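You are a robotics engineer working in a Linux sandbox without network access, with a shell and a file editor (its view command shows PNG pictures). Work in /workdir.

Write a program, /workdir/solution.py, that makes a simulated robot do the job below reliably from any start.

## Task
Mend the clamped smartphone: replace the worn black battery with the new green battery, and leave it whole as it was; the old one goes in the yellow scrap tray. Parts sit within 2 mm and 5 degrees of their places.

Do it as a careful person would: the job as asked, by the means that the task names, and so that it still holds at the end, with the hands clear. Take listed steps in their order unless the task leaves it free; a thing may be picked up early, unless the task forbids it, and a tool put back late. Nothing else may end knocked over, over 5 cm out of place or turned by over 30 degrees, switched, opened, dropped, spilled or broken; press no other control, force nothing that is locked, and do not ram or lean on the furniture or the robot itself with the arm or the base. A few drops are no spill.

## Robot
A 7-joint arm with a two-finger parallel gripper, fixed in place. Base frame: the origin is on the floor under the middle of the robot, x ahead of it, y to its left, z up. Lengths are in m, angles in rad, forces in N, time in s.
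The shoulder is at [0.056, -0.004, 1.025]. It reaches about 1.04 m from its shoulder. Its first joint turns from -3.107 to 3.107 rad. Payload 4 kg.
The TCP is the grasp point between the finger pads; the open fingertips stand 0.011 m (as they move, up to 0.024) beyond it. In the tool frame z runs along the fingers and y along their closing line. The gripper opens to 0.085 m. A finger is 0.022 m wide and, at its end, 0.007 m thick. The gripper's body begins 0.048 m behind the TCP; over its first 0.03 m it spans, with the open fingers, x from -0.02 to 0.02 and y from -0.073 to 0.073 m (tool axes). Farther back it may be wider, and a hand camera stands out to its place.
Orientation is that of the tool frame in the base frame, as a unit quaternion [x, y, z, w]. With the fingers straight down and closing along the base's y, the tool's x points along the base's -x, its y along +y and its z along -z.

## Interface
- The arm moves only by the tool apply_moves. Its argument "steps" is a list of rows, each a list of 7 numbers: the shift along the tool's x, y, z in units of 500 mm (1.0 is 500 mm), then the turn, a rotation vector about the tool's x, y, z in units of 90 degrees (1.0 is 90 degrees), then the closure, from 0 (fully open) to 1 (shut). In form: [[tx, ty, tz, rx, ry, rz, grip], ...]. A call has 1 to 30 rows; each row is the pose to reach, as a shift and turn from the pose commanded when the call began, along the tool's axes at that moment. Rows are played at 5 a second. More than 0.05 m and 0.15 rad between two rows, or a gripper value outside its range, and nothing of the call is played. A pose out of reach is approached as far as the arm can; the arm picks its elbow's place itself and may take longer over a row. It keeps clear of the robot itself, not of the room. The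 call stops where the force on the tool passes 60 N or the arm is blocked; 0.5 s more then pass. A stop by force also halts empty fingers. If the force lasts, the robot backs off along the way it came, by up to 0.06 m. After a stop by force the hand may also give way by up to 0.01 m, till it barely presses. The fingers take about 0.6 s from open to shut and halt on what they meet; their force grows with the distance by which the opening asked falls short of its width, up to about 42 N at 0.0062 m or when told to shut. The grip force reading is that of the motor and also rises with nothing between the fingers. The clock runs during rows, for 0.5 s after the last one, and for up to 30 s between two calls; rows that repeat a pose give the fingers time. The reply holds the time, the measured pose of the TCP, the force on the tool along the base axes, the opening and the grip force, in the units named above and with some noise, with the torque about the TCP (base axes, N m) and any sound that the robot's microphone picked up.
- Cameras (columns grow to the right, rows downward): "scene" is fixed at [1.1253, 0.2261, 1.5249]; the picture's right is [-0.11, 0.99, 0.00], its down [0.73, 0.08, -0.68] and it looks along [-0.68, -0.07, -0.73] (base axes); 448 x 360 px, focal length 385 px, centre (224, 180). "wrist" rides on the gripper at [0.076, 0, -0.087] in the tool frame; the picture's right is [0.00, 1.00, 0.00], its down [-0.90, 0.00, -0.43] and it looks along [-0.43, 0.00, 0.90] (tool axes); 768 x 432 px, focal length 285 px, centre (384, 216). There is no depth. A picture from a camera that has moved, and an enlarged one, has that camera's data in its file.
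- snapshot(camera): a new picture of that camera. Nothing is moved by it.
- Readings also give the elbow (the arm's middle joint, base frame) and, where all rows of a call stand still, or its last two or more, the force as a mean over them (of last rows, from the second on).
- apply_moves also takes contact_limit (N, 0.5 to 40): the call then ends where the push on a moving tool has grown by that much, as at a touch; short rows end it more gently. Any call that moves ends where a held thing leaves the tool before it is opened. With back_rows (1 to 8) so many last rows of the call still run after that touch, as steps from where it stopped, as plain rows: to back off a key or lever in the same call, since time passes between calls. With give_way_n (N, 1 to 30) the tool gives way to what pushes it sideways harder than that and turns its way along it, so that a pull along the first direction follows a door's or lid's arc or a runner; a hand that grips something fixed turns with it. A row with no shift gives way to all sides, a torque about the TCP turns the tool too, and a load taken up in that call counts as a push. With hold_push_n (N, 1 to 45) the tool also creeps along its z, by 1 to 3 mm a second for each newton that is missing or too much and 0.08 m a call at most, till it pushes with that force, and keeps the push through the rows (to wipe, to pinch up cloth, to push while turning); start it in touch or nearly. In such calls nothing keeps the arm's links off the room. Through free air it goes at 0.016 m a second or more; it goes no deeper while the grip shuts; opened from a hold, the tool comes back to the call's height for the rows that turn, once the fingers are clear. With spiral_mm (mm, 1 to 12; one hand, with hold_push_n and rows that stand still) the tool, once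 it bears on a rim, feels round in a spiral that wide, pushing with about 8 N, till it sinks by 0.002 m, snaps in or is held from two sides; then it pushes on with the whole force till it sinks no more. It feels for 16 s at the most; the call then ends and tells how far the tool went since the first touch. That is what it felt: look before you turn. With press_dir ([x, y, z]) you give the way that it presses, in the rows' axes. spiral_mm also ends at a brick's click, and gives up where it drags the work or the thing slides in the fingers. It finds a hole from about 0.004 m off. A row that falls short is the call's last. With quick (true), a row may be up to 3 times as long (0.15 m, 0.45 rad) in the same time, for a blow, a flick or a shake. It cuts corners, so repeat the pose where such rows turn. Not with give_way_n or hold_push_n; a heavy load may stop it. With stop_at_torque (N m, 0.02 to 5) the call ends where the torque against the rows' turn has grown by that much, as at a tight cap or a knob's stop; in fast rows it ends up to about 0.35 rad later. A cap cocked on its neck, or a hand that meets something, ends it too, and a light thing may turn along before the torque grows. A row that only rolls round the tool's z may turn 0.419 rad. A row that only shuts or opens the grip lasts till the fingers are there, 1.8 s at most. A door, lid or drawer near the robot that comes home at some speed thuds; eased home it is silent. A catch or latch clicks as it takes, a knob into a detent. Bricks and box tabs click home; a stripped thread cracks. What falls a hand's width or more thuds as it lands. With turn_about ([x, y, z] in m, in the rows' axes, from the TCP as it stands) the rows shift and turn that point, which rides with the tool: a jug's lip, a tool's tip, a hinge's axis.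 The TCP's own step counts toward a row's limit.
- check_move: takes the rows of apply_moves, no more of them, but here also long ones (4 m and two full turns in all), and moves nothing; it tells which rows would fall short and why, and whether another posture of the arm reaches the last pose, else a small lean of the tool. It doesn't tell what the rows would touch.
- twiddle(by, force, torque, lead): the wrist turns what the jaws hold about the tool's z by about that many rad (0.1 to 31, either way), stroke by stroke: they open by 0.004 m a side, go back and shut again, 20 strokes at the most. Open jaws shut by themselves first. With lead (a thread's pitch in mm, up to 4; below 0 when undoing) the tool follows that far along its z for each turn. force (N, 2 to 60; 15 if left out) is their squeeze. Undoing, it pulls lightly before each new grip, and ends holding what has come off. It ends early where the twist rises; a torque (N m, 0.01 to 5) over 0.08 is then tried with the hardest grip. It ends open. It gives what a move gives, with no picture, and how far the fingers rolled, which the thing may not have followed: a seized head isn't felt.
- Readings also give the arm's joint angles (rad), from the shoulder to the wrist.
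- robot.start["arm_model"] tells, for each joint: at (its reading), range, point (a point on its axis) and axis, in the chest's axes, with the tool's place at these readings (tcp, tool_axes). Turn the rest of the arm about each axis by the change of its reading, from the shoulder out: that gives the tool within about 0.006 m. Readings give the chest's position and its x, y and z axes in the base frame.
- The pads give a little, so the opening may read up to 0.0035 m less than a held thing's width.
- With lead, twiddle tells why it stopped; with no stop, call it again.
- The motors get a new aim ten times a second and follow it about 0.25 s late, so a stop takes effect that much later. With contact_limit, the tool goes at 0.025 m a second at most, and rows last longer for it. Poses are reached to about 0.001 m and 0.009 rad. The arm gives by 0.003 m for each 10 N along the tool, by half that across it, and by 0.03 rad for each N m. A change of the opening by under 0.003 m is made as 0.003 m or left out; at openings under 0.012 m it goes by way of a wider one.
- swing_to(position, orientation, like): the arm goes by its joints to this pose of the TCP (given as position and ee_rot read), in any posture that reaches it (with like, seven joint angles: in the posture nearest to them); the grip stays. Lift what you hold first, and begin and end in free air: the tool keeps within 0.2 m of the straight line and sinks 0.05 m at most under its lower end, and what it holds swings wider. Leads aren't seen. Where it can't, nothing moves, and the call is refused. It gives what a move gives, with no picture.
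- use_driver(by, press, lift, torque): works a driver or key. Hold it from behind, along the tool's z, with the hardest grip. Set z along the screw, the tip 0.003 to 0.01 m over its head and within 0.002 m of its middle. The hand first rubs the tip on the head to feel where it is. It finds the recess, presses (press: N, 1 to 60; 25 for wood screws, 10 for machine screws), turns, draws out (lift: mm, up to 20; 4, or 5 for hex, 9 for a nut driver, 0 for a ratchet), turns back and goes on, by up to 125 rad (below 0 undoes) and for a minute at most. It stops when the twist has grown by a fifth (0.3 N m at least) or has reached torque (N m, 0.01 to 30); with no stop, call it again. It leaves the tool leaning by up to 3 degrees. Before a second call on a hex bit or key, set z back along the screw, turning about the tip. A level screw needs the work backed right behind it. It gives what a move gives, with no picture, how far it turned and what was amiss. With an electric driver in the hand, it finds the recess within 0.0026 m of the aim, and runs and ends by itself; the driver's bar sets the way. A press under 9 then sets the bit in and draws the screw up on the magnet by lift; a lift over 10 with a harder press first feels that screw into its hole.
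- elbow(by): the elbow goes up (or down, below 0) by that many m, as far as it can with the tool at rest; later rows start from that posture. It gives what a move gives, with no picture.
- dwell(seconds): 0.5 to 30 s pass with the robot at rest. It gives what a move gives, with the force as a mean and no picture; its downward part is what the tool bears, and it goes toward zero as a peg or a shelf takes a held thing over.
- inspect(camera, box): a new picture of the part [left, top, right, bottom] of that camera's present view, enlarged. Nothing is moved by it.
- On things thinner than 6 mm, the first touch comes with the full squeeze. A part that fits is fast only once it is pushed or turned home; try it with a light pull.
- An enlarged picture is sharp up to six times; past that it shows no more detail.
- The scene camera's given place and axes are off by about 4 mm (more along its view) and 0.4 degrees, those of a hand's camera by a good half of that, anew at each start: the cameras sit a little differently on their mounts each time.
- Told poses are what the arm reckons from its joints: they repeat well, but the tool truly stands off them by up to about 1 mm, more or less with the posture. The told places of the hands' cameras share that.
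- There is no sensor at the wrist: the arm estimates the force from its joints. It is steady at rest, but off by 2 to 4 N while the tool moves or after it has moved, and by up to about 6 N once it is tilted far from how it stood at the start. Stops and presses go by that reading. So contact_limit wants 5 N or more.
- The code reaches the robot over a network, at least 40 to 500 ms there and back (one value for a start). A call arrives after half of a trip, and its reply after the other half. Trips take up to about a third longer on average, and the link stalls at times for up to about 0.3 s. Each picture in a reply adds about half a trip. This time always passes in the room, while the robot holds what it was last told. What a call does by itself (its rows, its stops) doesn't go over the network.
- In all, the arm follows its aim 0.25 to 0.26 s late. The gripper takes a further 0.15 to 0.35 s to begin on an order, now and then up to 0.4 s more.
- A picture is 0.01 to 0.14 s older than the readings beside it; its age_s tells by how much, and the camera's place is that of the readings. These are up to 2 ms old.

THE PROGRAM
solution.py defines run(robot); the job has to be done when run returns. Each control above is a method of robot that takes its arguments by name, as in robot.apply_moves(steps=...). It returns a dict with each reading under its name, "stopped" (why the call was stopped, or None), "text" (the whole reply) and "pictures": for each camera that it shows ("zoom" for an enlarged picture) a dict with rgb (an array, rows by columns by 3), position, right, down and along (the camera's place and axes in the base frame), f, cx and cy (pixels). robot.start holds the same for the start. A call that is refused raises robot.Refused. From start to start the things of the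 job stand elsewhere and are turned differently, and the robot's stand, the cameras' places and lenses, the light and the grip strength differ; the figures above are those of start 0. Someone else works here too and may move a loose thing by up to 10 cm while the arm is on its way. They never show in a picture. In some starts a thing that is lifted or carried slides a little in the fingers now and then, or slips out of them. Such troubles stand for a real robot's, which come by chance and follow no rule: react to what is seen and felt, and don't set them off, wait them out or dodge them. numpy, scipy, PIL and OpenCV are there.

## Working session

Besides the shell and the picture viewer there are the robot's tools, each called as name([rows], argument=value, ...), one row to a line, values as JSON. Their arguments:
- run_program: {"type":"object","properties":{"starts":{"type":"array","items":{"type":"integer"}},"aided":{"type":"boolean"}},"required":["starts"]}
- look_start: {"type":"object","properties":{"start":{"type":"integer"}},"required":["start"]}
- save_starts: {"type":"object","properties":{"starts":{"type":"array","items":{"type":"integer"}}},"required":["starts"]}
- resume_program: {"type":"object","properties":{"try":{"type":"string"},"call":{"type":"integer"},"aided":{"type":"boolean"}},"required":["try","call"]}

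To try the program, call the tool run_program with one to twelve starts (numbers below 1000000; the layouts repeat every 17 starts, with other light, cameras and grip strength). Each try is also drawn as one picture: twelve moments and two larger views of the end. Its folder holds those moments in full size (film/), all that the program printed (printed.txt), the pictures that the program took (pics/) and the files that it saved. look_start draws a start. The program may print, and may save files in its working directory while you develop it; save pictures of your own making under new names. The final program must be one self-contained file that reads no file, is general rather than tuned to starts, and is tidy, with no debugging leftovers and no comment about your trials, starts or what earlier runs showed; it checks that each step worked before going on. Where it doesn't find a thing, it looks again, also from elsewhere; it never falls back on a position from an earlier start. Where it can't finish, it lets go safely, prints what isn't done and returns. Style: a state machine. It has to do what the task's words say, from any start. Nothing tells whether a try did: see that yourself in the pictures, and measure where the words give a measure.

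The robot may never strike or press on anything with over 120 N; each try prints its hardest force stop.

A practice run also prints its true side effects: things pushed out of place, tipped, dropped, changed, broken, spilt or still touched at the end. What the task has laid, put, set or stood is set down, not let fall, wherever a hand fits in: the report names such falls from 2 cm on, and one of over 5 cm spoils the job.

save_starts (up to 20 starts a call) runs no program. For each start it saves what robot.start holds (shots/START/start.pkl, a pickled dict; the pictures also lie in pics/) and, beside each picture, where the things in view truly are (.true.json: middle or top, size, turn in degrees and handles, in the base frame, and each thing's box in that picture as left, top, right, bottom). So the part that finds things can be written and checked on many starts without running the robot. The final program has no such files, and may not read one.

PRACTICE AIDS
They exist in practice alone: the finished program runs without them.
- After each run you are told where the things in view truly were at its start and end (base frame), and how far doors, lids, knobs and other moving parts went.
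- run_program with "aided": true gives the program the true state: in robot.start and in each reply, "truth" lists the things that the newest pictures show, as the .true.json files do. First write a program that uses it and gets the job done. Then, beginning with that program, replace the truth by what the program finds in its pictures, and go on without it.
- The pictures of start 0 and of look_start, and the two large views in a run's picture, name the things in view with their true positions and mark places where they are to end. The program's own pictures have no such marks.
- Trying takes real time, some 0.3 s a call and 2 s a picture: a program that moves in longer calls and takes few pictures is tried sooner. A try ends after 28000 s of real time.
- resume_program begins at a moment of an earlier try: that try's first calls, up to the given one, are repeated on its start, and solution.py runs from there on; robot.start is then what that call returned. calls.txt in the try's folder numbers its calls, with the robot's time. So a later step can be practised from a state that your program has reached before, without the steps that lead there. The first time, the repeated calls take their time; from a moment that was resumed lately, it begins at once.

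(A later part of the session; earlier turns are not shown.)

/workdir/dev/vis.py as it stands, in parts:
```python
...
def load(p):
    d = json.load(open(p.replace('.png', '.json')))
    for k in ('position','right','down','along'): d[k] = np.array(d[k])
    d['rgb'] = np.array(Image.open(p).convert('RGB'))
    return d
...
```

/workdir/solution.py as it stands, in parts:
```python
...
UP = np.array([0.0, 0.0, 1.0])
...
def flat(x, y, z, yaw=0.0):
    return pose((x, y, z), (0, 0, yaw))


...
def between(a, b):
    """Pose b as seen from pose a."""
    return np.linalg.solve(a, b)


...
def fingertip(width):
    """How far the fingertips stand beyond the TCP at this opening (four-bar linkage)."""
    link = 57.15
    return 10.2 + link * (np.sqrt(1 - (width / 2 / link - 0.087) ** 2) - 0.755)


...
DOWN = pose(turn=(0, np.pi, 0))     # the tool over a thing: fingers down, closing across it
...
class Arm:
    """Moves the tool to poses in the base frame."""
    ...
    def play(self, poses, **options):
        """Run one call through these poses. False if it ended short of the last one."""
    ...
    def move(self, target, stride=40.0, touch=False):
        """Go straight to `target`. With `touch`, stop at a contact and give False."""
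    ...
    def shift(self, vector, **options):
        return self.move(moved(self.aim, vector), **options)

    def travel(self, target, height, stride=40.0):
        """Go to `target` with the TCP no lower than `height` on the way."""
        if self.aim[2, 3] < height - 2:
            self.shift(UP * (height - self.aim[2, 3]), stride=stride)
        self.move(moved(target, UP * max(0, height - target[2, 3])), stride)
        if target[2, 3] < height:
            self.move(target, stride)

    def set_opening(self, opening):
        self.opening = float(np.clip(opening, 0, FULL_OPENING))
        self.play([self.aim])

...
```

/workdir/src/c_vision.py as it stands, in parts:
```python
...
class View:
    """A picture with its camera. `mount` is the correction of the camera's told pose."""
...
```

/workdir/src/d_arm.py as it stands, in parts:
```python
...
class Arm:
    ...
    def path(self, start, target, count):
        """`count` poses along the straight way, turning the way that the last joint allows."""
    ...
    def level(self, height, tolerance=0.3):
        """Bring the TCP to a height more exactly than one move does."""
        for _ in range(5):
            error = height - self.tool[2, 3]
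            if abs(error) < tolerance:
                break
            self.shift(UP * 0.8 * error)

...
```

```bash
cd /workdir/runs/017_start9 && ls && cat printed.txt | head -30 && grep -v "^    mv" trace.txt | grep -v "     fit" | sed -n 1,140p
```

```text
calls.txt
film
film.png
meta.pkl
pics
printed.txt
solution.py
trace.txt
new battery: the fingers came down on something
new battery: the fingers came down on something
new battery: the fingers came down on something
new battery: the fingers came down on something
new battery: the fingers came down on something
new battery: the fingers did not close on it
new battery: the fingers came down on something
new battery: the fingers came down on something
new battery: the fingers came down on something
new battery: the fingers came down on something
new battery: the fingers came down on something
new battery: the fingers came down on something
Not done: the new battery is not pressed home in the phone.
Not done: the connector is not pressed home in the phone.
Not done: the coil plate is not pressed home in the phone.
Not done: the back cover is not pressed home in the phone.
== survey back cover t=0.0 call=1
      TRUE new green battery (550.0 254.0 762.0 | 0.0 0.0 -31.0) tilt 0
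      TRUE phone back cover (456.0 371.0 786.0 | 0.0 0.0 -45.0) tilt 0
      TRUE scrap tray (632.0 178.0 762.0 | 0.0 0.0 -48.0) tilt 0
  lowered gap 2.61
== locate back cover t=26.9 call=19
  measured back cover (0.2 -0.0 24.1 | 0.2 -0.3 -0.1)
== grasp back cover t=30.6 call=23
  held True part (0.2 0.0 23.8 | 0.4 -0.2 -0.1) offset [-0.25  0.21  0.01] [ 0.5  0.1 -0.2]
== lift back cover t=42.4 call=31
      TRUE phone back cover (0.3 0.4 36.3 | 0.0 -0.0 0.0) tilt 0
  held True part (0.6 -0.2 36.6 | 0.4 -0.1 -0.1) offset [-0.28 -0.05  0.38] [ 0.4 -0.  -0.2]
== lay back cover t=46.2 call=34
      TRUE phone back cover (-180.7 -9.5 10.3 | 0.0 -0.0 -90.0) tilt 0
  held True part (-180.6 -10.1 12.2 | -0.0 0.6 -90.2) offset [-1.18  0.17 -0.43] [-0.  -0.3 -0.1]
  lowered gap 0.57
== locate back cover t=60.1 call=42
      TRUE phone back cover (-180.0 -8.8 -0.7 | 0.0 -0.0 -90.0) tilt 0
  measured back cover (-179.8 -9.4 -0.3 | 0.3 0.0 -90.1)
== advance back cover t=66.6 call=47
== locate coil plate t=66.6 call=47
      TRUE battery connector (-20.9 0.4 26.3 | 0.0 -0.0 0.0) tilt 0
      TRUE charging coil plate (28.6 0.4 28.3 | 0.0 -0.0 0.0) tilt 0
      TRUE worn black battery (17.3 0.4 23.3 | 0.0 -0.0 0.0) tilt 0
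  measured coil plate (29.2 -0.1 29.0 | -0.3 0.3 -0.1)
== grasp coil plate t=71.2 call=51
  held True part (29.7 0.0 28.6 | -0.0 -0.1 0.0) offset [-0.55  0.2   0.72] [ 0.   0.2 -0.2]
== lift coil plate t=81.2 call=58
      TRUE charging coil plate (29.3 1.1 40.3 | 0.0 -0.0 0.0) tilt 0
  held True part (30.0 0.0 39.7 | 0.1 -0.1 -0.0) offset [-0.8   0.21  0.82] [ 0.1  0.2 -0.2]
== lay coil plate t=85.1 call=61
      TRUE charging coil plate (-262.0 -34.3 18.3 | 0.0 -0.0 -90.0) tilt 0
  held True part (-261.9 -34.5 18.9 | -0.1 -0.1 -89.9) offset [-1.19 -0.    1.15] [-0.1  0.2 -0.1]
  lowered gap -0.82
== locate coil plate t=97.5 call=68
      TRUE charging coil plate (-262.8 -33.6 6.3 | 0.0 -0.0 -90.0) tilt 0
  measured coil plate (-262.1 -33.9 6.4 | -0.4 0.3 -89.8)
== advance coil plate t=104.1 call=73
== locate connector t=104.1 call=73
  measured connector None
  measured connector None
  measured connector None
  measured connector None
  measured connector (-20.5 0.1 26.1 | -0.2 -0.4 -0.3)
== grasp connector t=146.0 call=105
  held True part (-20.3 0.1 26.7 | -0.0 -1.1 0.0) offset [0.64 0.16 0.29] [0.1 1.1 0. ]
== lift connector t=155.7 call=112
      TRUE battery connector (-20.9 0.4 31.3 | 0.0 -0.0 0.0) tilt 0
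  held True part (-20.4 -0.1 32.2 | 0.2 -0.2 -0.0) offset [0.16 0.13 0.55] [ 0.1  0.  -0. ]
== lay connector t=157.9 call=114
      TRUE battery connector (-121.3 0.4 11.3 | 0.0 -0.0 0.0) tilt 0
  held True part (-121.0 -0.1 12.2 | 0.1 -0.1 -0.1) offset [0.11 0.1  0.45] [ 0.1 -0.  -0.1]
  lowered gap -0.13
== locate connector t=170.3 call=122
      TRUE battery connector (-121.3 0.4 -0.7 | 0.0 -0.0 0.0) tilt 0
  measured connector (-121.0 -0.5 -0.4 | -0.4 0.8 -0.1)
== advance connector t=175.2 call=127
== locate worn battery t=175.2 call=127
  measured scrap tray (261.4 -12.4 -0.0 | -0.0 0.0 -3.1)
  measured worn battery (17.4 -0.2 24.6 | 0.1 0.4 -0.0)
== grasp worn battery t=190.4 call=139
== lift worn battery t=200.4 call=145
      TRUE worn black battery (17.3 0.4 29.3 | 0.0 -0.0 0.0) tilt 0
  held True part (17.3 -0.5 30.0 | 0.0 0.4 0.0) offset [-0.35  0.14  0.  ] [-0.1 -0.4  0. ]
== lay worn battery t=202.1 call=147
      TRUE worn black battery (261.9 -10.9 26.3 | 0.0 -0.0 -3.0) tilt 1
  held True part (262.0 -11.7 27.7 | -0.1 -0.5 -2.7) offset [-0.76  0.17  0.24] [-0.2 -0.   0.1]
  lowered gap 0.04
== locate worn battery t=217.2 call=155
      TRUE worn black battery (260.5 -10.9 3.3 | 0.0 -0.0 -3.0) tilt 0
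  measured scrap tray (261.3 -12.5 -0.0 | 0.0 0.0 -3.1)
  measured worn battery (261.0 -11.6 3.8 | -0.1 0.5 -3.2)
== advance worn battery t=226.9 call=164
== locate new battery t=226.9 call=164
  measured new battery (150.3 -16.9 -0.1 | -0.0 -0.3 13.9)
== grasp new battery t=237.0 call=170
  plan ('(150.3 -16.9 15.5 | 0.0 -0.0 103.9)', 72, 80, np.float64(3.32)) 0.3s
!! MISHAP the fingers came down on something
== recover new battery t=252.8 call=176
== locate new battery t=255.2 call=177
  measured new battery (150.1 -16.9 0.1 | 0.1 0.0 13.9)
== grasp new battery t=267.9 call=184
  plan ('(150.1 -16.9 15.8 | 0.0 -0.0 103.9)', 72, 80, np.float64(3.34)) 0.3s
!! MISHAP the fingers came down on something
== recover new battery t=283.7 call=190
== locate new battery t=285.5 call=191
  measured new battery (150.4 -16.8 -0.6 | -0.0 -0.6 13.8)
== grasp new battery t=298.3 call=198
  plan ('(150.4 -16.8 15.0 | 0.0 -0.0 103.8)', 72, 80, np.float64(3.31)) 0.3s
!! MISHAP the fingers came down on something
== recover new battery t=314.0 call=204
== locate new battery t=315.7 call=205
  measured new battery (150.0 -17.0 0.6 | 1.3 0.3 14.0)
== grasp new battery t=328.3 call=212
  plan ('(150.0 -17.1 16.2 | 0.0 -0.0 104.0)', 72, 80, np.float64(3.33)) 0.3s
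!! MISHAP the fingers came down on something
== recover new battery t=344.2 call=218
== locate new battery t=345.8 call=219
  measured new battery (150.2 -16.8 0.3 | 0.2 0.0 13.9)
== grasp new battery t=358.4 call=226
  plan ('(150.2 -16.8 16.0 | 0.0 -0.0 103.9)', 72, 80, np.float64(3.34)) 0.3s
!! MISHAP the fingers came down on something
== recover new battery t=373.8 call=232
== locate new battery t=375.5 call=233
  measured new battery (150.3 -16.7 -0.0 | 0.0 -0.1 13.9)
== grasp new battery t=388.8 call=240
  plan ('(150.3 -16.7 15.7 | 0.0 -0.0 103.9)', 72, 80, np.float64(3.33)) 0.3s
!! MISHAP the fingers did not close on it
== recover new battery t=413.6 call=253
== locate new battery t=418.0 call=255
      TRUE new green battery (148.1 -15.9 -0.7 | 0.0 -0.0 14.0) tilt 0
  measured new battery (148.8 -16.8 0.1 | 0.1 -0.0 14.3)
== grasp new battery t=430.6 call=262
  plan ('(148.8 -16.8 15.8 | 0.0 -0.0 104.3)', 72, 80, np.float64(3.34)) 0.3s
!! MISHAP the fingers came down on something
== recover new battery t=446.0 call=268
== locate new battery t=447.7 call=269
  measured new battery (148.8 -16.9 -0.0 | 0.1 -0.1 14.3)
== grasp new battery t=460.4 call=276
  plan ('(148.8 -16.9 15.6 | 0.0 -0.0 104.3)', 72, 80, np.float64(3.33)) 0.3s
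!! MISHAP the fingers came down on something
== recover new battery t=476.0 call=282
== locate new battery t=477.6 call=283
  measured new battery (148.9 -16.7 -0.3 | 0.0 -0.3 14.3)
== grasp new battery t=490.4 call=290
  plan ('(148.9 -16.7 15.3 | 0.0 -0.0 104.3)', 72, 80, np.float64(3.32)) 0.3s
!! MISHAP the fingers came down on something
== recover new battery t=506.0 call=296
== locate new battery t=507.7 call=297
  measured new battery (149.0 -16.7 -0.4 | -0.0 -0.5 14.2)
== grasp new battery t=520.3 call=304
  plan ('(149.0 -16.7 15.0 | 0.0 -0.0 104.2)', 72, 80, np.float64(3.31)) 0.3s
!! MISHAP the fingers came down on something
== recover new battery t=536.0 call=310
== locate new battery t=537.6 call=311
  measured new battery (149.0 -16.8 -0.2 | 0.1 -0.2 14.3)
== grasp new battery t=550.4 call=318
  plan ('(149.0 -16.8 15.5 | 0.0 -0.0 104.3)', 72, 80, np.float64(3.33)) 0.3s
!! MISHAP the fingers came down on something
== recover new battery t=566.0 call=324
```

```bash
cd /workdir && cat dev/vt.py dev/refine.py dev/mont.py
```

```text
import json, glob, sys, time
import numpy as np
from PIL import Image
exec(''.join(open(f'/workdir/src/{n}.py').read() for n in ('a_geometry','b_models','c_vision')))
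np.set_printoptions(suppress=True, precision=2, linewidth=170)
CAM = np.eye(4); CAM[:3,:3] = np.stack([[0,1,0],[-np.cos(0.4454),0,-np.sin(0.4454)],[-np.sin(0.4454),0,np.cos(0.4454)]],1); CAM[:3,3]=(76,0,-87)
def loadv(p, mount=None, opening=85):
    d = json.load(open(p.replace('.png', '.json'))); d['rgb'] = np.array(Image.open(p).convert('RGB'))
    v = View(d, mount)
    if 'scene' not in p: v.tool = v.told @ np.linalg.inv(CAM); v.opening = opening
    return v
def truth(s, key):
    for f in ('scene','wrist'):
        for t in json.load(open(f'/workdir/shots/{s}/pics/000_{f}.true.json'))['things']:
            if key in t['name']: return t
def station(s):
    c = np.array(truth(s,'back cover')['centre'])*1000
    u = round((c[0]-c[1])/np.sqrt(2)/5)*5; v = round((c[0]+c[1])/np.sqrt(2)/5)*5
    return flat((u+v)/np.sqrt(2), (v-u)/np.sqrt(2), 762, -np.pi/4)
def rel(S, T):
    g = between(S, T); return np.r_[g[:3,3], np.degrees(turn_of(g))]
def draw(view, thing, place, scope=0.8):
    im = view.rgb.astype(np.uint8).copy()
    im = cv2.resize(im, None, fx=2, fy=2, interpolation=cv2.INTER_CUBIC)
    pts, pl, n = find_edges(thing, place, view, scope)
    e = (apply(between(view.camera, place), pts)*pl).sum(1)
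    for q, r in zip(view.project(apply(place, pts)), e):
        cv2.circle(im, tuple(np.round((q*2-0.5)*16).astype(int)), 24, (0,255,0) if abs(r)<0.2 else (255,255,0) if abs(r)<0.4 else (255,0,0), -1, cv2.LINE_AA, 4)
    return im
def crop(im, view, place, thing, size=500):
    c = view.project(apply(place, [[sx*thing.size[0]/2, sy*thing.size[1]/2, z] for sx in (-1,1) for sy in (-1,1) for z in (0,thing.size[2])]))*2
    lo = np.maximum(c.min(0)-25,0).astype(int); hi = (c.max(0)+25).astype(int)
    im = im[lo[1]:hi[1], lo[0]:hi[0]]; k = size/max(im.shape[:2])
    im = cv2.resize(im, None, fx=k, fy=k, interpolation=cv2.INTER_AREA); o = np.zeros((size,size,3),np.uint8); o[:im.shape[0],:im.shape[1]] = im[:size,:size]
    return o
def sheet(ims, out, cols=3):
    while len(ims)%cols: ims.append(ims[0]*0)
    Image.fromarray(np.vstack([np.hstack(ims[i:i+cols]) for i in range(0,len(ims),cols)])).save(out)
exec(open('/workdir/dev/vt.py').read())
from dataclasses import replace
from scipy.optimize import least_squares
def refine(thing, groups, free, scopes=(4,3,2,1.5,1,0.8,0.8), verbose=True):
    """groups: list of dict(views, place, slack, mount_slack or None). free: list of (patch, attr or tuple of attrs)"""
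    pat = list(thing.patches)
    counts = [int(14 + (p.length + p.width) / 2) for p in pat]
    def build(x):
        ps = list(pat0)
        for (k, attrs), d in zip(free, x):
            for kk in (k if isinstance(k, tuple) else (k,)):
                if attrs == 'dia': ps[kk] = replace(ps[kk], length=ps[kk].length+d, width=ps[kk].width+d, radius=ps[kk].radius+d/2)
                elif attrs == 'z': ps[kk] = replace(ps[kk], top=ps[kk].top+d, foot=ps[kk].foot+d)
                else: ps[kk] = replace(ps[kk], **{attrs: max(0.05,getattr(ps[kk], attrs)+d) if attrs=='radius' else getattr(ps[kk], attrs)+d})
        return ps
    nf = len(free); pat0 = list(pat)
    sig = np.r_[[3.0]*nf, np.concatenate([np.r_[g['slack'], g.get('mount_slack') or (1e-6,)*6] for g in groups])]
    x = np.zeros(len(sig))
    cams = [[v.camera.copy() for v in g['views']] for g in groups]
    def gp(x, i):
        y = x[nf+12*i: nf+12*i+12]; return groups[i]['place'] @ pose(y[:3], y[3:6]), pose(y[6:9], y[9:])
    for scope in scopes:
        ps = build(x); obs = []
        for i, g in enumerate(groups):
            T, M = gp(x, i)
            for v, c in zip(g['views'], cams[i]):
                v.camera = c @ M
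                for k, p in enumerate(ps):
                    pts, pl, n = find_edges(Thing('', thing.size, (p,)), T, v, scope)
                    if not len(pts): continue
                    cnt = int(14 + (p.length + p.width) / 2)
                    xy, nn = p.outline(cnt)
                    idx = np.argmin(((pts[:,None,:2]-xy[None])**2).sum(-1), 1)
                    eye = apply(np.linalg.inv(T), v.camera[:3,3])
                    facing = ((eye[:2]-xy)*nn).sum(1)[idx] > 0
                    obs.append((i, c, k, cnt, idx, facing, pl, n))
        def res(x):
            ps = build(x); outl = {}; G = [gp(x,i) for i in range(len(groups))]; r = []
            for i, c, k, cnt, idx, facing, pl, n in obs:
                if (k,cnt) not in outl: outl[k,cnt] = ps[k].outline(cnt)[0]
                P = np.c_[outl[k,cnt][idx], np.where(facing, ps[k].foot or 0, ps[k].top)]
                r.append((apply(between(c @ G[i][1], G[i][0]), P)*pl).sum(1))
            return r
        act = np.where(sig > 1e-5)[0]
        for it in range(3):
            e = np.concatenate(res(x))
            J = np.stack([(np.concatenate(res(x+1e-4*np.eye(len(x))[j]))-e)/1e-4 for j in act], 1)
            w = 9/(1+(e/(0.3*scope))**2)**2
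            x[act] -= np.linalg.solve(J.T@(w[:,None]*J)+np.diag(sig[act]**-2), J.T@(w*e)+x[act]/sig[act]**2)
    ps = build(x); r = res(x)
    for k, p in enumerate(ps):
        e = np.concatenate([a for a, o in zip(r, obs) if o[2]==k] or [np.zeros(0)]); n = sum(o[7] for o in obs if o[2]==k)
        print(p.colour, np.round([p.x,p.y,p.length,p.width,p.radius,p.top,p.foot or 0],2), 'n', len(e), '/', n, 'med|e| %.3f'%np.median(abs(e)), 'in %.2f'%((abs(e)<0.3).sum()/max(n,1)))
    out = [gp(x,i) for i in range(len(groups))]
    return Thing(thing.name, thing.size, tuple(ps)), out
import sys
from PIL import Image, ImageDraw
out, cols, *files = sys.argv[1:]
cols=int(cols)
ims=[Image.open(f).convert('RGB') for f in files]
w=max(i.width for i in ims); h=max(i.height for i in ims)
W=Image.new('RGB',(w*cols,h*((len(ims)+cols-1)//cols)))
for k,(i,f) in enumerate(zip(ims,files)):
    ImageDraw.Draw(i).text((3,3),'/'.join(f.split('/')[-3:]).replace('/pics',''),fill=(255,255,0))
    W.paste(i,((k%cols)*w,(k//cols)*h))
W.save(out)
```

```bash
cd /workdir/runs/017_start9 && awk '/== grasp new battery t=237/,/== locate new battery t=255/' trace.txt; awk '/== grasp new battery t=388/,/== locate new battery t=418/' trace.txt; awk '/== locate connector t=104/,/== grasp connector/' trace.txt | grep -v "^    mv"; ls pics | sed -n 1,60p | tr '\n' ' '; sed -n 160,176p calls.txt | cut -c1-150
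```

```text
== grasp new battery t=237.0 call=170
  plan ('(150.3 -16.9 15.5 | 0.0 -0.0 103.9)', 72, 80, np.float64(3.32)) 0.3s
    mv (153.2 -17.6 89.2 | 0.1 -0.1 -102.5) e [ 0.3 -0.3  0.1] F [-1  0  1] w 80.0 gf 0
    mv (151.1 -17.2 83.5 | -0.2 -0.3 155.0) e [-0.  -0.1  0.3] F [0 1 0] w 80.0 gf 0
    mv (150.4 -16.9 80.4 | -0.1 -0.1 104.2) e [ 0.1 -0.   0.3] F [0 1 1] w 80.0 gf 0
    mv (150.7 -17.5 29.0 | -0.3 0.0 104.1) e [ 0.3 -0.4 -0.3] F [0 0 2] w 80.0 gf 0
    mv (150.5 -17.4 29.6 | -0.1 -0.1 104.2) e [ 0.1 -0.4  0.3] F [0 0 2] w 80.0 gf 0
    mv (150.3 -17.2 18.8 | 0.3 0.4 103.9) e [ 0.1 -0.4 -0. ] F [-1  0  2] w 80.0 gf 0 stopped in row 7: the force on the tool changed by as much as was aske
!! MISHAP the fingers came down on something
== recover new battery t=252.8 call=176
    mv (150.1 -16.9 47.9 | 0.2 0.2 103.8) e [-0.2 -0.1 -0.6] F [ 0 -1  1] w 80.0 gf 0
== locate new battery t=255.2 call=177
== grasp new battery t=388.8 call=240
  plan ('(150.3 -16.7 15.7 | 0.0 -0.0 103.9)', 72, 80, np.float64(3.33)) 0.3s
    mv (150.5 -16.7 89.3 | -0.2 0.2 -102.7) e [0.2 0.  0.1] F [0 0 1] w 80.0 gf 0
    mv (150.3 -16.8 83.1 | -0.2 -0.3 155.2) e [-0. -0.  0.] F [0 1 1] w 80.0 gf 0
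    mv (151.0 -17.2 80.1 | -0.1 -0.1 103.6) e [ 0.5 -0.3  0.1] F [-1  0  0] w 80.0 gf 0
    mv (150.5 -16.9 29.7 | -0.1 -0.1 103.7) e [ 0.1 -0.1  0. ] F [0 1 3] w 80.0 gf 0
    mv (150.4 -16.9 29.9 | -0.1 -0.1 103.8) e [ 0.1 -0.2  0.2] F [0 1 3] w 80.0 gf 0
    mv (150.8 -16.7 18.9 | 0.4 0.2 103.8) e [ 0.5 -0.1  3.3] F [ 0 -1  8] w 80.5 gf 1
    mv (151.0 -16.6 18.4 | 0.6 0.4 103.8) e [0.8 0.1 5.4] F [-1 -2 11] w 80.8 gf 3
    mv (151.2 -16.6 18.0 | 0.8 0.5 103.9) e [0.9 0.1 7.2] F [-2 -2 15] w 81.3 gf 5
    mv (151.0 -16.7 17.7 | 1.0 0.6 103.9) e [0.7 0.  8.7] F [-2 -3 18] w 81.5 gf 6
    mv (151.5 -16.4 17.4 | 1.4 0.9 104.1) e [ 1.2  0.2 10. ] F [-2 -2 19] w 81.5 gf 7
    mv (151.2 -16.6 17.1 | 1.4 1.0 104.1) e [ 0.9  0.1 11.1] F [-3 -4 21] w 82.0 gf 7
    mv (152.3 -15.2 17.4 | 0.5 0.2 104.3) e [0. 0. 0.] F [0 1 5] w 70.7 gf 0 stopped in row 1: the held thing left the tool; the commanded pose is 
    mv (152.8 -15.0 19.2 | 0.8 0.5 104.3) e [0.5 0.2 1.8] F [-2  0  8] w 65.3 gf 2
!! MISHAP the fingers did not close on it
== recover new battery t=413.6 call=253
    mv (152.9 -15.2 19.3 | 1.0 0.7 104.3) e [0.6 0.  1.9] F [0 1 0] w 72.7 gf 0
    mv (152.0 -14.9 44.7 | 0.4 0.2 104.3) e [-0.3  0.3 -2.7] F [0 0 0] w 72.7 gf 0
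== locate new battery t=418.0 call=255
== locate connector t=104.1 call=73
     fit connector 1 (-20.6 0.0 26.7 | -0.0 -0.0 -180.0) -> (-20.8 -0.1 26.6 | -0.7 -0.0 179.9) q 0.50
     fit connector 1 (-20.6 0.0 26.7 | 0.0 -0.0 0.0) -> (-20.8 -0.1 26.6 | 0.0 -0.5 -0.1) q 0.50
  measured connector None
     fit connector 1 (-14.9 -4.5 3.0 | 0.0 0.0 90.0) -> (-14.6 -4.8 2.1 | 18.1 23.5 86.1) q 0.40
     fit connector 1 (-14.9 -4.5 3.0 | 0.0 -0.0 -90.0) -> (-14.6 -4.8 2.1 | -23.8 18.3 -90.3) q 0.40
     fit connector 1 (-21.2 -0.6 28.0 | -0.0 -0.0 -180.0) -> (-21.5 0.2 30.0 | 8.8 7.4 -178.9) q 0.83
     fit connector 1 (-21.2 -0.6 28.0 | 0.0 -0.0 0.0) -> (-21.5 0.2 29.9 | 4.8 -5.7 0.8) q 0.83
     fit connector 1 (-22.1 -0.4 30.0 | -0.0 -0.0 -180.0) -> (-20.9 -0.1 27.2 | 0.1 0.8 -179.9) q 0.50
     fit connector 1 (-22.1 -0.4 30.0 | 0.0 -0.0 0.0) -> (-20.9 -0.1 27.2 | 0.5 -0.1 0.1) q 0.50
  measured connector None
     fit connector 1 (345.7 88.5 3.0 | 0.0 0.0 135.0) -> (346.0 87.1 2.5 | -0.2 0.6 140.8) q 0.13
     fit connector 1 (345.7 88.5 3.0 | 0.0 -0.0 -45.0) -> (346.0 87.1 2.4 | -0.4 -0.1 -39.2) q 0.13
     fit connector 1 (326.0 80.2 28.0 | 0.0 0.0 135.0) -> (326.8 78.6 27.4 | 4.9 2.3 132.7) q 0.12
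     fit connector 1 (326.0 80.2 28.0 | 0.0 -0.0 -45.0) -> (326.8 78.6 27.4 | -1.9 3.8 -47.2) q 0.12
     fit connector 1 (-15.9 -0.6 3.0 | -0.0 -0.0 -165.0) -> (-20.0 0.3 25.6 | 13.1 7.9 -178.6) q 0.87
     fit connector 1 (-15.9 -0.6 3.0 | 0.0 -0.0 15.0) -> (-20.0 0.3 25.6 | 5.1 -8.4 0.7) q 0.87
     fit connector 1 (-21.6 -0.0 28.0 | -0.0 -0.0 -172.5) -> (-20.8 0.1 30.1 | 15.1 5.6 -178.9) q 0.87
     fit connector 1 (-21.6 -0.0 28.0 | 0.0 -0.0 7.5) -> (-20.8 0.1 30.1 | 3.6 -9.7 0.4) q 0.87
     fit connector 1 (-20.0 0.3 25.6 | -0.0 -0.0 -180.0) -> (-20.7 -0.1 26.6 | -0.9 0.3 179.8) q 0.50
     fit connector 1 (-20.0 0.3 25.6 | 0.0 -0.0 0.0) -> (-20.7 -0.1 26.7 | -0.2 -0.5 -0.2) q 0.50
  measured connector None
     fit connector 1 (2.4 3.8 3.0 | 0.0 0.0 90.0) -> (3.0 4.5 3.6 | 10.7 8.0 91.2) q 0.52
     fit connector 1 (2.4 3.8 3.0 | 0.0 -0.0 -90.0) -> (3.0 4.5 3.6 | -8.0 10.6 -88.1) q 0.52
     fit connector 1 (-21.2 -0.6 28.0 | -0.0 -0.0 -180.0) -> (-20.7 -0.1 26.9 | -0.4 1.0 179.3) q 0.83
     fit connector 1 (-21.2 -0.6 28.0 | 0.0 -0.0 0.0) -> (-20.7 -0.1 26.9 | -0.7 -0.3 -0.7) q 0.83
     fit connector 1 (-20.7 -0.1 26.9 | -0.0 -0.0 -180.0) -> (-20.9 -0.2 26.8 | -0.4 0.2 179.9) q 0.50
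     fit connector 1 (-20.7 -0.1 26.9 | 0.0 -0.0 0.0) -> (-20.9 -0.2 26.8 | -0.1 -0.3 -0.1) q 0.50
  measured connector None
     fit connector 1 (314.5 214.7 3.0 | 0.0 -0.0 -45.0) -> (314.2 214.3 2.6 | 0.3 -0.5 -45.1) q 0.07
     fit connector 1 (315.2 214.1 3.0 | 0.0 0.0 135.0) -> (314.1 214.9 2.7 | -1.8 0.4 135.4) q 0.07
     fit connector 1 (325.4 90.7 28.0 | 0.0 0.0 135.0) -> (326.2 88.6 28.9 | -0.0 2.8 136.2) q 0.13
     fit connector 1 (297.4 202.7 28.0 | 0.0 -0.0 -45.0) -> (295.5 204.5 27.6 | 0.1 -0.2 -46.5) q 0.07
     fit connector 1 (-15.9 -6.1 3.0 | -0.0 -0.0 -180.0) -> (-19.8 -1.2 24.0 | -7.5 3.5 179.6) q 0.88
     fit connector 1 (-15.9 -6.1 3.0 | 0.0 -0.0 0.0) -> (-19.8 -1.2 24.0 | -2.2 -4.7 -0.3) q 0.88
     fit connector 1 (-21.0 0.3 28.0 | -0.0 -0.0 -180.0) -> (-21.5 1.6 30.8 | 3.0 2.7 -179.2) q 0.90
     fit connector 1 (-21.0 0.3 28.0 | 0.0 -0.0 0.0) -> (-21.5 1.6 30.8 | 1.7 -1.9 0.8) q 0.90
     fit connector 1 (-22.1 -0.3 30.8 | -0.0 -0.0 -180.0) -> (-20.9 0.2 27.1 | 0.2 1.3 -179.8) q 0.55
     fit connector 1 (-22.1 -0.3 30.8 | 0.0 -0.0 0.0) -> (-20.9 0.2 27.1 | 0.8 -0.1 0.2) q 0.55
     fit connector 2 (-20.9 0.2 27.1 | 0.8 -0.1 0.2) -> (-20.5 0.1 26.1 | -0.2 -0.4 -0.3) q 0.53
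  measured connector (-20.5 0.1 26.1 | -0.2 -0.4 -0.3)
== grasp connector t=146.0 call=105
000_scene.json 000_scene.png 000_wrist.json 000_wrist.png 001_scene.json 001_scene.png 003_wrist.json 003_wrist.png 006_zoom.json 006_zoom.png 008_zoom.json 008_zoom.png 011_zoom.json 011_zoom.png 013_zoom.json 013_zoom.png 016_zoom.json 016_zoom.png 024_zoom.json 024_zoom.png 027_zoom.json 027_zoom.png 037_zoom.json 037_zoom.png 041_zoom.json 041_zoom.png 046_zoom.json 046_zoom.png 055_zoom.json 055_zoom.png 057_zoom.json 057_zoom.png 059_zoom.json 059_zoom.png 062_zoom.json 062_zoom.png 071_zoom.json 071_zoom.png 074_zoom.json 074_zoom.png 078_zoom.json 078_zoom.png 087_zoom.json 087_zoom.png 089_zoom.json 089_zoom.png 091_zoom.json 091_zoom.png 094_zoom.json 094_zoom.png 096_wrist.json 096_wrist.png 099_zoom.json 099_zoom.png 101_zoom.json 101_zoom.png 103_wrist.json 103_wrist.png 106_wrist.json 106_wrist.png 160 225.1 s apply_moves
161 225.5 s inspect
162 226.9 s apply_moves
163 227.3 s inspect
164 230.7 s apply_moves
165 231.1 s snapshot
166 234.5 s apply_moves
167 234.8 s inspect
168 237.0 s apply_moves
169 237.4 s inspect
170 241.8 s apply_moves
171 245.4 s apply_moves
172 247.8 s apply_moves
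173 249.0 s apply_moves
174 250.1 s apply_moves
175 252.8 s apply_moves
176 255.2 s apply_moves
```

```bash
cd /workdir/runs/017_start9 && python -c "
import pickle
for m in pickle.load(open('meta.pkl','rb'))[:60]: print(m['call'],m['name'],m['part'],m.get('kind'),m.get('thing'),end=' | ')
"; echo; ls pics | grep png | tr '\n' ' '; ls film
```

```text
3 wrist back cover None None | 5 zoom back cover None None | 7 zoom back cover None None | 9 zoom back cover None None | 11 zoom back cover None None | 13 zoom back cover None None | 20 zoom back cover measure back cover | 22 zoom back cover measure back cover | 30 zoom back cover held back cover | 33 zoom back cover held back cover | 37 zoom back cover held back cover | 44 zoom back cover measure back cover | 46 zoom back cover measure back cover | 48 zoom coil plate measure coil plate | 50 zoom coil plate measure coil plate | 57 zoom coil plate held coil plate | 60 zoom coil plate held coil plate | 63 zoom coil plate held coil plate | 70 zoom coil plate measure coil plate | 72 zoom coil plate measure coil plate | 74 zoom connector measure connector | 76 zoom connector measure connector | 78 wrist connector None None | 80 zoom connector measure connector | 82 zoom connector measure connector | 84 wrist connector None None | 86 wrist connector None None | 88 zoom connector measure connector | 90 zoom connector measure connector | 92 wrist connector None None | 94 zoom connector measure connector | 96 zoom connector measure connector | 98 wrist connector None None | 100 wrist connector None None | 102 zoom connector measure connector | 104 zoom connector measure connector | 111 zoom connector held connector | 113 zoom connector held connector | 117 zoom connector held connector | 124 zoom connector measure connector | 126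 zoom connector measure connector | 128 wrist worn battery None None | 130 wrist worn battery None None | 132 zoom worn battery measure scrap tray | 134 zoom worn battery measure scrap tray | 136 zoom worn battery measure worn battery | 138 zoom worn battery measure worn battery | 146 zoom worn battery held worn battery | 150 zoom worn battery held worn battery | 157 zoom worn battery measure scrap tray | 159 zoom worn battery measure scrap tray | 161 zoom worn battery measure worn battery | 163 zoom worn battery measure worn battery | 165 wrist new battery None None | 167 zoom new battery measure new battery | 169 zoom new battery measure new battery | 181 zoom new battery measure new battery | 183 zoom new battery measure new battery | 195 zoom new battery measure new battery | 197 zoom new battery measure new battery | 
000_scene.png 000_wrist.png 001_scene.png 003_wrist.png 006_zoom.png 008_zoom.png 011_zoom.png 013_zoom.png 016_zoom.png 024_zoom.png 027_zoom.png 037_zoom.png 041_zoom.png 046_zoom.png 055_zoom.png 057_zoom.png 059_zoom.png 062_zoom.png 071_zoom.png 074_zoom.png 078_zoom.png 087_zoom.png 089_zoom.png 091_zoom.png 094_zoom.png 096_wrist.png 099_zoom.png 101_zoom.png 103_wrist.png 106_wrist.png 108_zoom.png 110_zoom.png 113_wrist.png 115_zoom.png 117_zoom.png 120_wrist.png 122_wrist.png 124_zoom.png 127_zoom.png 135_zoom.png 137_zoom.png 142_zoom.png 150_zoom.png 152_zoom.png 154_wrist.png 157_wrist.png 159_zoom.png 161_zoom.png 163_zoom.png 166_zoom.png 175_zoom.png 179_zoom.png 187_zoom.png 189_zoom.png 191_zoom.png 194_zoom.png 196_wrist.png 198_zoom.png 200_zoom.png 215_zoom.png 217_zoom.png 231_zoom.png 233_zoom.png 246_zoom.png 249_zoom.png 262_zoom.png 264_zoom.png 278_zoom.png 280_zoom.png 302_zoom.png 304_zoom.png 317_zoom.png 319_zoom.png 332_zoom.png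 334_zoom.png 347_zoom.png 349_zoom.png 362_zoom.png 364_zoom.png 377_zoom.png 379_zoom.png 00_0s.png
01_18s.png
02_51s.png
03_76s.png
04_113s.png
05_146s.png
06_202s.png
07_250s.png
08_344s.png
09_429s.png
10_561s.png
11_601s.png
```

```bash
cd /workdir && cat >> dev/vt.py <<'EOF'
import pickle, os
def loadrun(run):
    """meta entries of a traced run, each with its view"""
    meta = pickle.load(open(f'/workdir/runs/{run}/meta.pkl','rb'))
    pics = sorted((p for p in glob.glob(f'/workdir/runs/{run}/pics/*.png') if 'scene' not in p and '/000_' not in p), key=lambda p:int(os.path.basename(p).split('_')[0]))
    for m,p in zip(meta,pics): m['file']=p; m['run']=run
    return [m for m in meta if 'file' in m]
def viewof(m):
    d = json.load(open(m['file'].replace('.png', '.json'))); d['rgb'] = np.array(Image.open(m['file']).convert('RGB'))
    return View(d, m['mount'], m['tool'], m['opening'])
EOF
python dev/mont.py /tmp/a.png 2 runs/017_start9/pics/{196_wrist,198_zoom,200_zoom,087_zoom,089_zoom,135_zoom}.png
```

```text
(no output)
```

View /tmp/a.png

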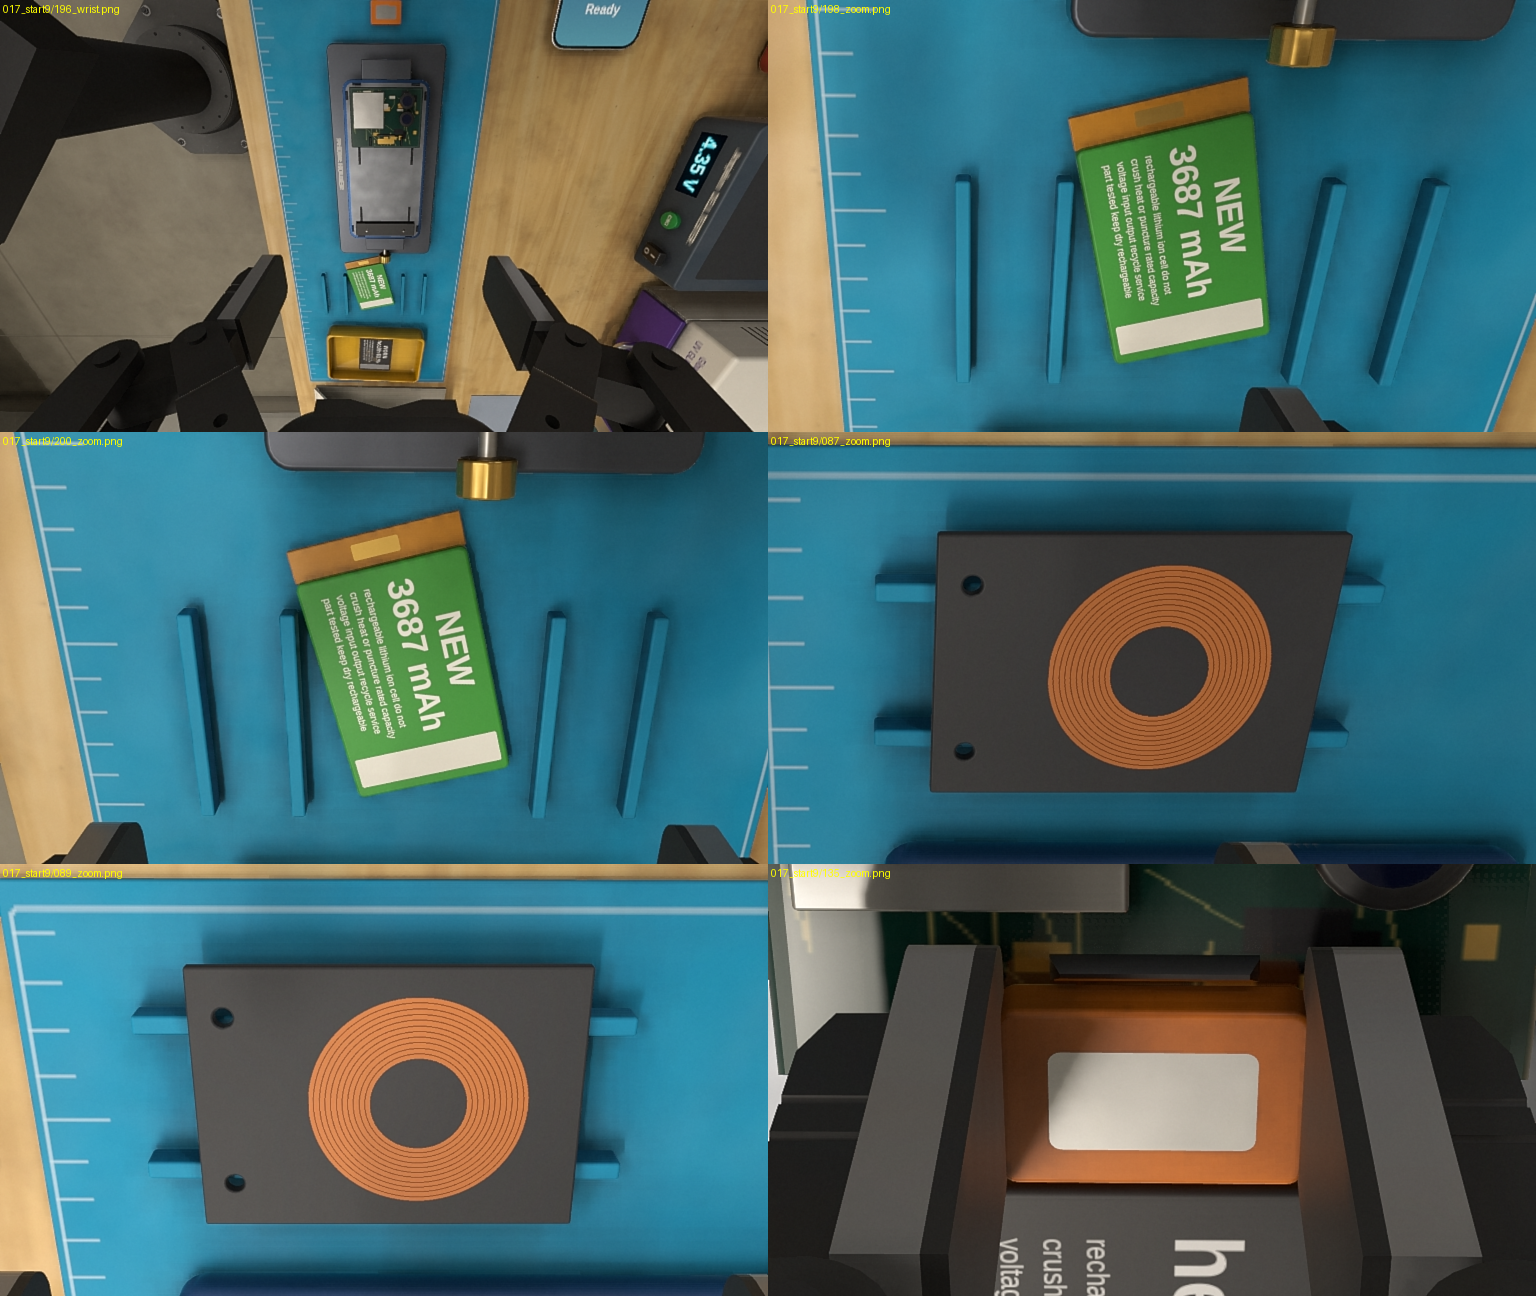

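```bash
cd /workdir && cat > dev/exp.sh <<'EOF'
#!/bin/bash
cd /workdir; cat src/[a-e]_*.py "$1" > solution.py; python -c "import ast;ast.parse(open('/workdir/solution.py').read())"
EOF
chmod +x dev/exp.sh
cat > dev/e4.py <<'EOF'

def run(robot):
    np.set_printoptions(suppress=True, precision=2)
    arm = Arm(robot)
    t = [t for t in robot.start['truth'] if 'back cover' in t['name']][0]
    S = flat(t['centre'][0]*1000, t['centre'][1]*1000, 762.7, -np.pi/4)
    def probe(u, v, yaw, opening, z0=45, tipmin=-3):
        T = S @ flat(u, v, z0+fingertip(opening), np.radians(yaw)) @ DOWN
        arm.opening = opening
        arm.travel(T, T[2,3]); arm.set_opening(opening); arm.play([arm.aim]*3)
        f0, m0 = arm.force, np.array(arm.reply['wrist_torque'])
        arm.shift(UP*(tipmin-z0), stride=2, touch=True)
        z = between(S, arm.tool)[:3,3]
        arm.shift(UP*-4, stride=2); arm.play([arm.aim]*3)
        f, m = (arm.force-f0)@S[:3,:3], (np.array(arm.reply['wrist_torque'])-m0)@S[:3,:3]
        print((u,v,yaw,opening), 'tip %.1f'%(z[2]-fingertip(opening)), 'F', f, 'r', np.array([-m[1], m[0]])/f[2]*1000, 'w %.1f'%arm.width)
        arm.move(T)
    arm.move(S @ flat(150,-17,150,0) @ DOWN)
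    probe(150.3,-17,104,80)
    probe(151.3,-17,104,80)
    probe(150.3,-21,104,80)
    # opened fingers beside the holder's long side: the near finger stands off the mat's edge
    for gap in (0.5,2,4,6,9,12):
        probe(-30, -49-gap-7.5-20, 0, 40, z0=30)
    for gap in (2,4,6,9):
        probe(-98-gap-7.5-40, -35, 90, 80, z0=30)
    for gap in (1,3,6):
        probe(-98-gap-11, -35, 0, 0, z0=30)
    arm.shift(UP*40)
EOF
dev/exp.sh dev/e4.py
```

```text
(no output)
```

run_program(starts=[9], aided=true)

```text
start 9: the program ran to its end; ended at 218 s after 119 calls; force stops 0; side effects: none; picture: runs/018_start9/film.png
truly, at the start (base frame, m): new green battery middle [0.55, 0.254, 0.764], turned -31.0 degrees; phone back cover middle [0.456, 0.371, 0.797], turned -45.0 degrees; yellow scrap tray top [0.632, 0.178, 0.766], turned -48.0 degrees; scrap tray middle [0.632, 0.178, 0.772], turned -48.0 degrees; white phone middle [0.456, 0.612, 0.764], turned 45.0 degrees; tester charge key middle [0.692, 0.536, 0.786], slid to -0.0 (shut 0.0, open 0.001); battery tester switch middle [0.719, 0.507, 0.786], turned to -14.0 degrees (shut -14.0, open 14.0)
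truly, at the end (base frame, m): new green battery middle [0.55, 0.254, 0.764], turned -31.0 degrees; phone back cover middle [0.456, 0.371, 0.797], turned -45.0 degrees; yellow scrap tray top [0.632, 0.178, 0.766], turned -48.0 degrees; white phone middle [0.456, 0.612, 0.764], turned 45.0 degrees; tester charge key middle [0.692, 0.536, 0.786], slid to -0.0 (shut 0.0, open 0.001); battery tester switch middle [0.719, 0.507, 0.786], turned to -14.0 degrees (shut -14.0, open 14.0); scrap tray middle [0.632, 0.178, 0.772], turned -48.0 degrees
truly, parts that move: tester charge key slides from 0 (shut) to 1 (open) mm: -0 at the start, -0 to -0 on the way, -0 at the end; battery tester switch turns from -14 (shut) to 14 (open) degrees: -14 at the start, -14 to -14 on the way, -14 at the end; UV lamp drawer slides from 0 (shut) to 165 (open) mm: 0 at the start, 0 to 0 on the way, 0 at the end; warming plate switch turns from -14 (shut) to 14 (open) degrees: -14 at the start, -14 to -14 on the way, -14 at the end; tester contact lid turns from 0 (shut) to 105 (open) degrees: -0 at the start, -0 to -0 on the way, -0 at the end; warming plate dial turns from 0 (shut) to 180 (open) degrees: 0 at the start, 0 to 0 on the way, 0 at the end
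(150.3, -17, 104, 80) tip 6.6 F [-2.26 -3.82  6.7 ] r [16.89 12.66] w 80.8
(151.3, -17, 104, 80) tip 1.3 F [ 1.48 -1.48  6.9 ] r [44.07 19.47] w 80.5
(150.3, -21, 104, 80) tip 6.7 F [-0.85 -4.1   8.5 ] r [-21.63  21.63] w 80.8
(-30, -77.0, 0, 40) tip 6.6 F [ 0.35 -2.47  8.4 ] r [-21.04  14.31] w 40.5
(-30, -78.5, 0, 40) tip 6.1 F [ 0.71 -1.13  8.9 ] r [-0.79 18.27] w 40.5
(-30, -80.5, 0, 40) tip 5.9 F [-0.57 -3.39 10.  ] r [19.8 29.7] w 40.5
(-30, -82.5, 0, 40) tip 0.1 F [ 0.57 -2.55 10.7 ] r [-7.27 -9.91] w 40.5
(-30, -85.5, 0, 40) tip 0.0 F [-0.21 -3.89  9.8 ] r [30.3   1.44] w 40.8
(-30, -88.5, 0, 40) tip -0.2 F [-0.28 -3.82 10.5 ] r [24.92 16.84] w 40.8
(-147.5, -35, 90, 80) tip 6.4 F [-0.28 -1.84  8.1 ] r [31.43 -6.98] w 80.8
(-149.5, -35, 90, 80) tip 6.4 F [-0.07 -1.48  7.9 ] r [44.75 -8.95] w 80.8
(-151.5, -35, 90, 80) tip 0.2 F [-2.97 -0.    8.3 ] r [ 30.67 -34.08] w 80.8
(-154.5, -35, 90, 80) tip 0.3 F [-0.99 -1.41 10.7 ] r [ 18.5  -40.97] w 80.8
(-110, -35, 0, 0) tip 11.6 F [ 1.27 -3.54  9.9 ] r [-20.    18.57] w 0.0
(-112, -35, 0, 0) tip -0.2 F [ 0.71 -3.11  9.9 ] r [-4.29 -7.14] w 0.0
(-115, -35, 0, 0) tip -0.2 F [-1.48 -3.18 10.6 ] r [ 25.35 -16.01] w 0.0
```

```bash
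cd /workdir && cat > dev/e5.py <<'EOF'

def run(robot):
    np.set_printoptions(suppress=True, precision=2)
    arm = Arm(robot)
    t = [t for t in robot.start['truth'] if 'back cover' in t['name']][0]
    S = flat(t['centre'][0]*1000, t['centre'][1]*1000, 762.7, -np.pi/4)
    def side(u, v, yaw, opening, d, tips, name):
        out = []
        arm.opening = opening
        arm.travel(S @ flat(u, v, 60+fingertip(opening), np.radians(yaw)) @ DOWN, S[2,3]+80); arm.set_opening(opening)
        d = np.array(d, float); D = S[:3,:3] @ d
        for tip in tips:
            T = S @ flat(u, v, tip+fingertip(opening), np.radians(yaw)) @ DOWN
            arm.move(T, stride=5); arm.level(T[2,3]); arm.play([arm.aim]*3)
            f0 = arm.force
            free = arm.shift(D*24, stride=1, touch=True)
            p = between(S, arm.tool)[:3,3]
            out.append('%.1f:%.1f(%.1f)%s'%(p[2]-fingertip(opening), p@d, arm.width, 'free' if free else ''))
            arm.move(T, stride=5)
        print(name, *out)
    arm.move(S @ flat(0,0,150,0) @ DOWN)
    side(-30, -49-15-20, 0, 40, (0,1,0), (10.5,9,7.5,6.5,5.5,4.5,3,1), 'near w40')
    side(-30, 49+15+20, 0, 40, (0,-1,0), (10.5,9,7.5,6.5,5.5,4.5,3,1), 'far w40')
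    side(-30, -36-19-20, 0, 40, (0,1,0), (28,24,20,16,13), 'phone w40')
    side(-98-20, -35, 0, 0, (1,0,0), (10.5,8,6,4,1), 'end x')
    side(-98-15, -35, 90, 0, (1,0,0), (10.5,8,6,4,1), 'end y')
    side(165, 48+14, 0, 0, (0,-1,0), (5,3,2,1), 'rib y')
    side(165, 35, 0, 0, (0,1,0), (5,3,2), 'rib y inner')
    arm.shift(UP*80)
EOF
dev/exp.sh dev/e5.py
```

```text
(no output)
```

run_program(starts=[9], aided=true)

```text
start 9: the program ran to its end; ended at 391 s after 233 calls; force stops 0; side effects: none; picture: runs/019_start9/film.png
truly, at the start (base frame, m): new green battery middle [0.55, 0.254, 0.764], turned -31.0 degrees; phone back cover middle [0.456, 0.371, 0.797], turned -45.0 degrees; yellow scrap tray top [0.632, 0.178, 0.766], turned -48.0 degrees; scrap tray middle [0.632, 0.178, 0.772], turned -48.0 degrees; white phone middle [0.456, 0.612, 0.764], turned 45.0 degrees; tester charge key middle [0.692, 0.536, 0.786], slid to -0.0 (shut 0.0, open 0.001); battery tester switch middle [0.719, 0.507, 0.786], turned to -14.0 degrees (shut -14.0, open 14.0)
truly, at the end (base frame, m): new green battery middle [0.55, 0.254, 0.764], turned -31.0 degrees; phone back cover middle [0.456, 0.371, 0.797], turned -45.0 degrees; yellow scrap tray top [0.632, 0.178, 0.766], turned -48.0 degrees; scrap tray middle [0.632, 0.178, 0.772], turned -48.0 degrees; battery tester switch middle [0.719, 0.507, 0.786], turned to -14.0 degrees (shut -14.0, open 14.0); tester charge key middle [0.692, 0.536, 0.786], slid to -0.0 (shut 0.0, open 0.001); phone leaflet middle [0.798, 0.018, 0.829], turned -46.0 degrees; screen cloth middle [0.92, 0.21, 0.761], its own corners [[0.812, 0.208, 0.761], [0.919, 0.106, 0.761], [1.023, 0.21, 0.761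], [0.916, 0.312, 0.761]], 100% lying open; UV lamp drawer middle [0.909, 0.464, 0.78], slid to 0.0 (shut 0.0, open 0.165); battery tester middle [0.753, 0.619, 0.799], turned -45.0 degrees; UV curing lamp middle [0.933, 0.488, 0.812], turned -45.0 degrees; water bottle middle [1.008, 0.096, 0.846], turned -45.0 degrees
truly, parts that move: tester charge key slides from 0 (shut) to 1 (open) mm: -0 at the start, -0 to -0 on the way, -0 at the end; battery tester switch turns from -14 (shut) to 14 (open) degrees: -14 at the start, -14 to -14 on the way, -14 at the end; warming plate switch turns from -14 (shut) to 14 (open) degrees: -14 at the start, -14 to -14 on the way, -14 at the end; warming plate dial turns from 0 (shut) to 180 (open) degrees: 0 at the start, 0 to 0 on the way, 0 at the end; tester contact lid turns from 0 (shut) to 105 (open) degrees: -0 at the start, -0 to -0 on the way, -0 at the end; UV lamp drawer slides from 0 (shut) to 165 (open) mm: 0 at the start, 0 to 0 on the way, 0 at the end
near w40 11.9:-69.7(40.5) 8.7:-73.8(40.8) 6.7:-71.1(40.8) 6.2:-71.8(40.8) 5.8:-77.4(40.8) 5.1:-79.2(40.8) 3.4:-80.1(40.5) 0.8:-81.6(40.5)
far w40 11.5:-68.0(40.8) 11.7:-70.9(40.8) 7.3:-70.1(40.8) 7.0:-71.1(40.8) 6.3:-76.4(40.8) 5.4:-76.4(40.8) 4.1:-78.3(40.8) 3.3:-76.3(41.3)
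phone w40 28.0:-61.3(41.3) 24.2:-67.4(40.8) 20.3:-69.4(40.5) 16.0:-69.7(40.5) 13.3:-69.6(40.5)
end x 10.4:-110.5(0.0) 8.4:-110.6(0.0) 6.0:-110.5(0.0) 4.0:-110.7(0.0) 0.6:-110.7(0.0)
end y 10.8:-104.8(0.0) 8.1:-105.2(0.0) 6.1:-105.5(0.0) 4.0:-110.5(0.0) 0.6:-111.6(0.0)
rib y 5.4:-38.2(0.0)free 1.3:-39.7(0.0) 1.3:-40.4(0.0) 1.3:-40.3(0.0)
rib y inner 4.0:40.7(0.0) 2.7:40.8(0.0) 1.7:40.2(0.0)
```

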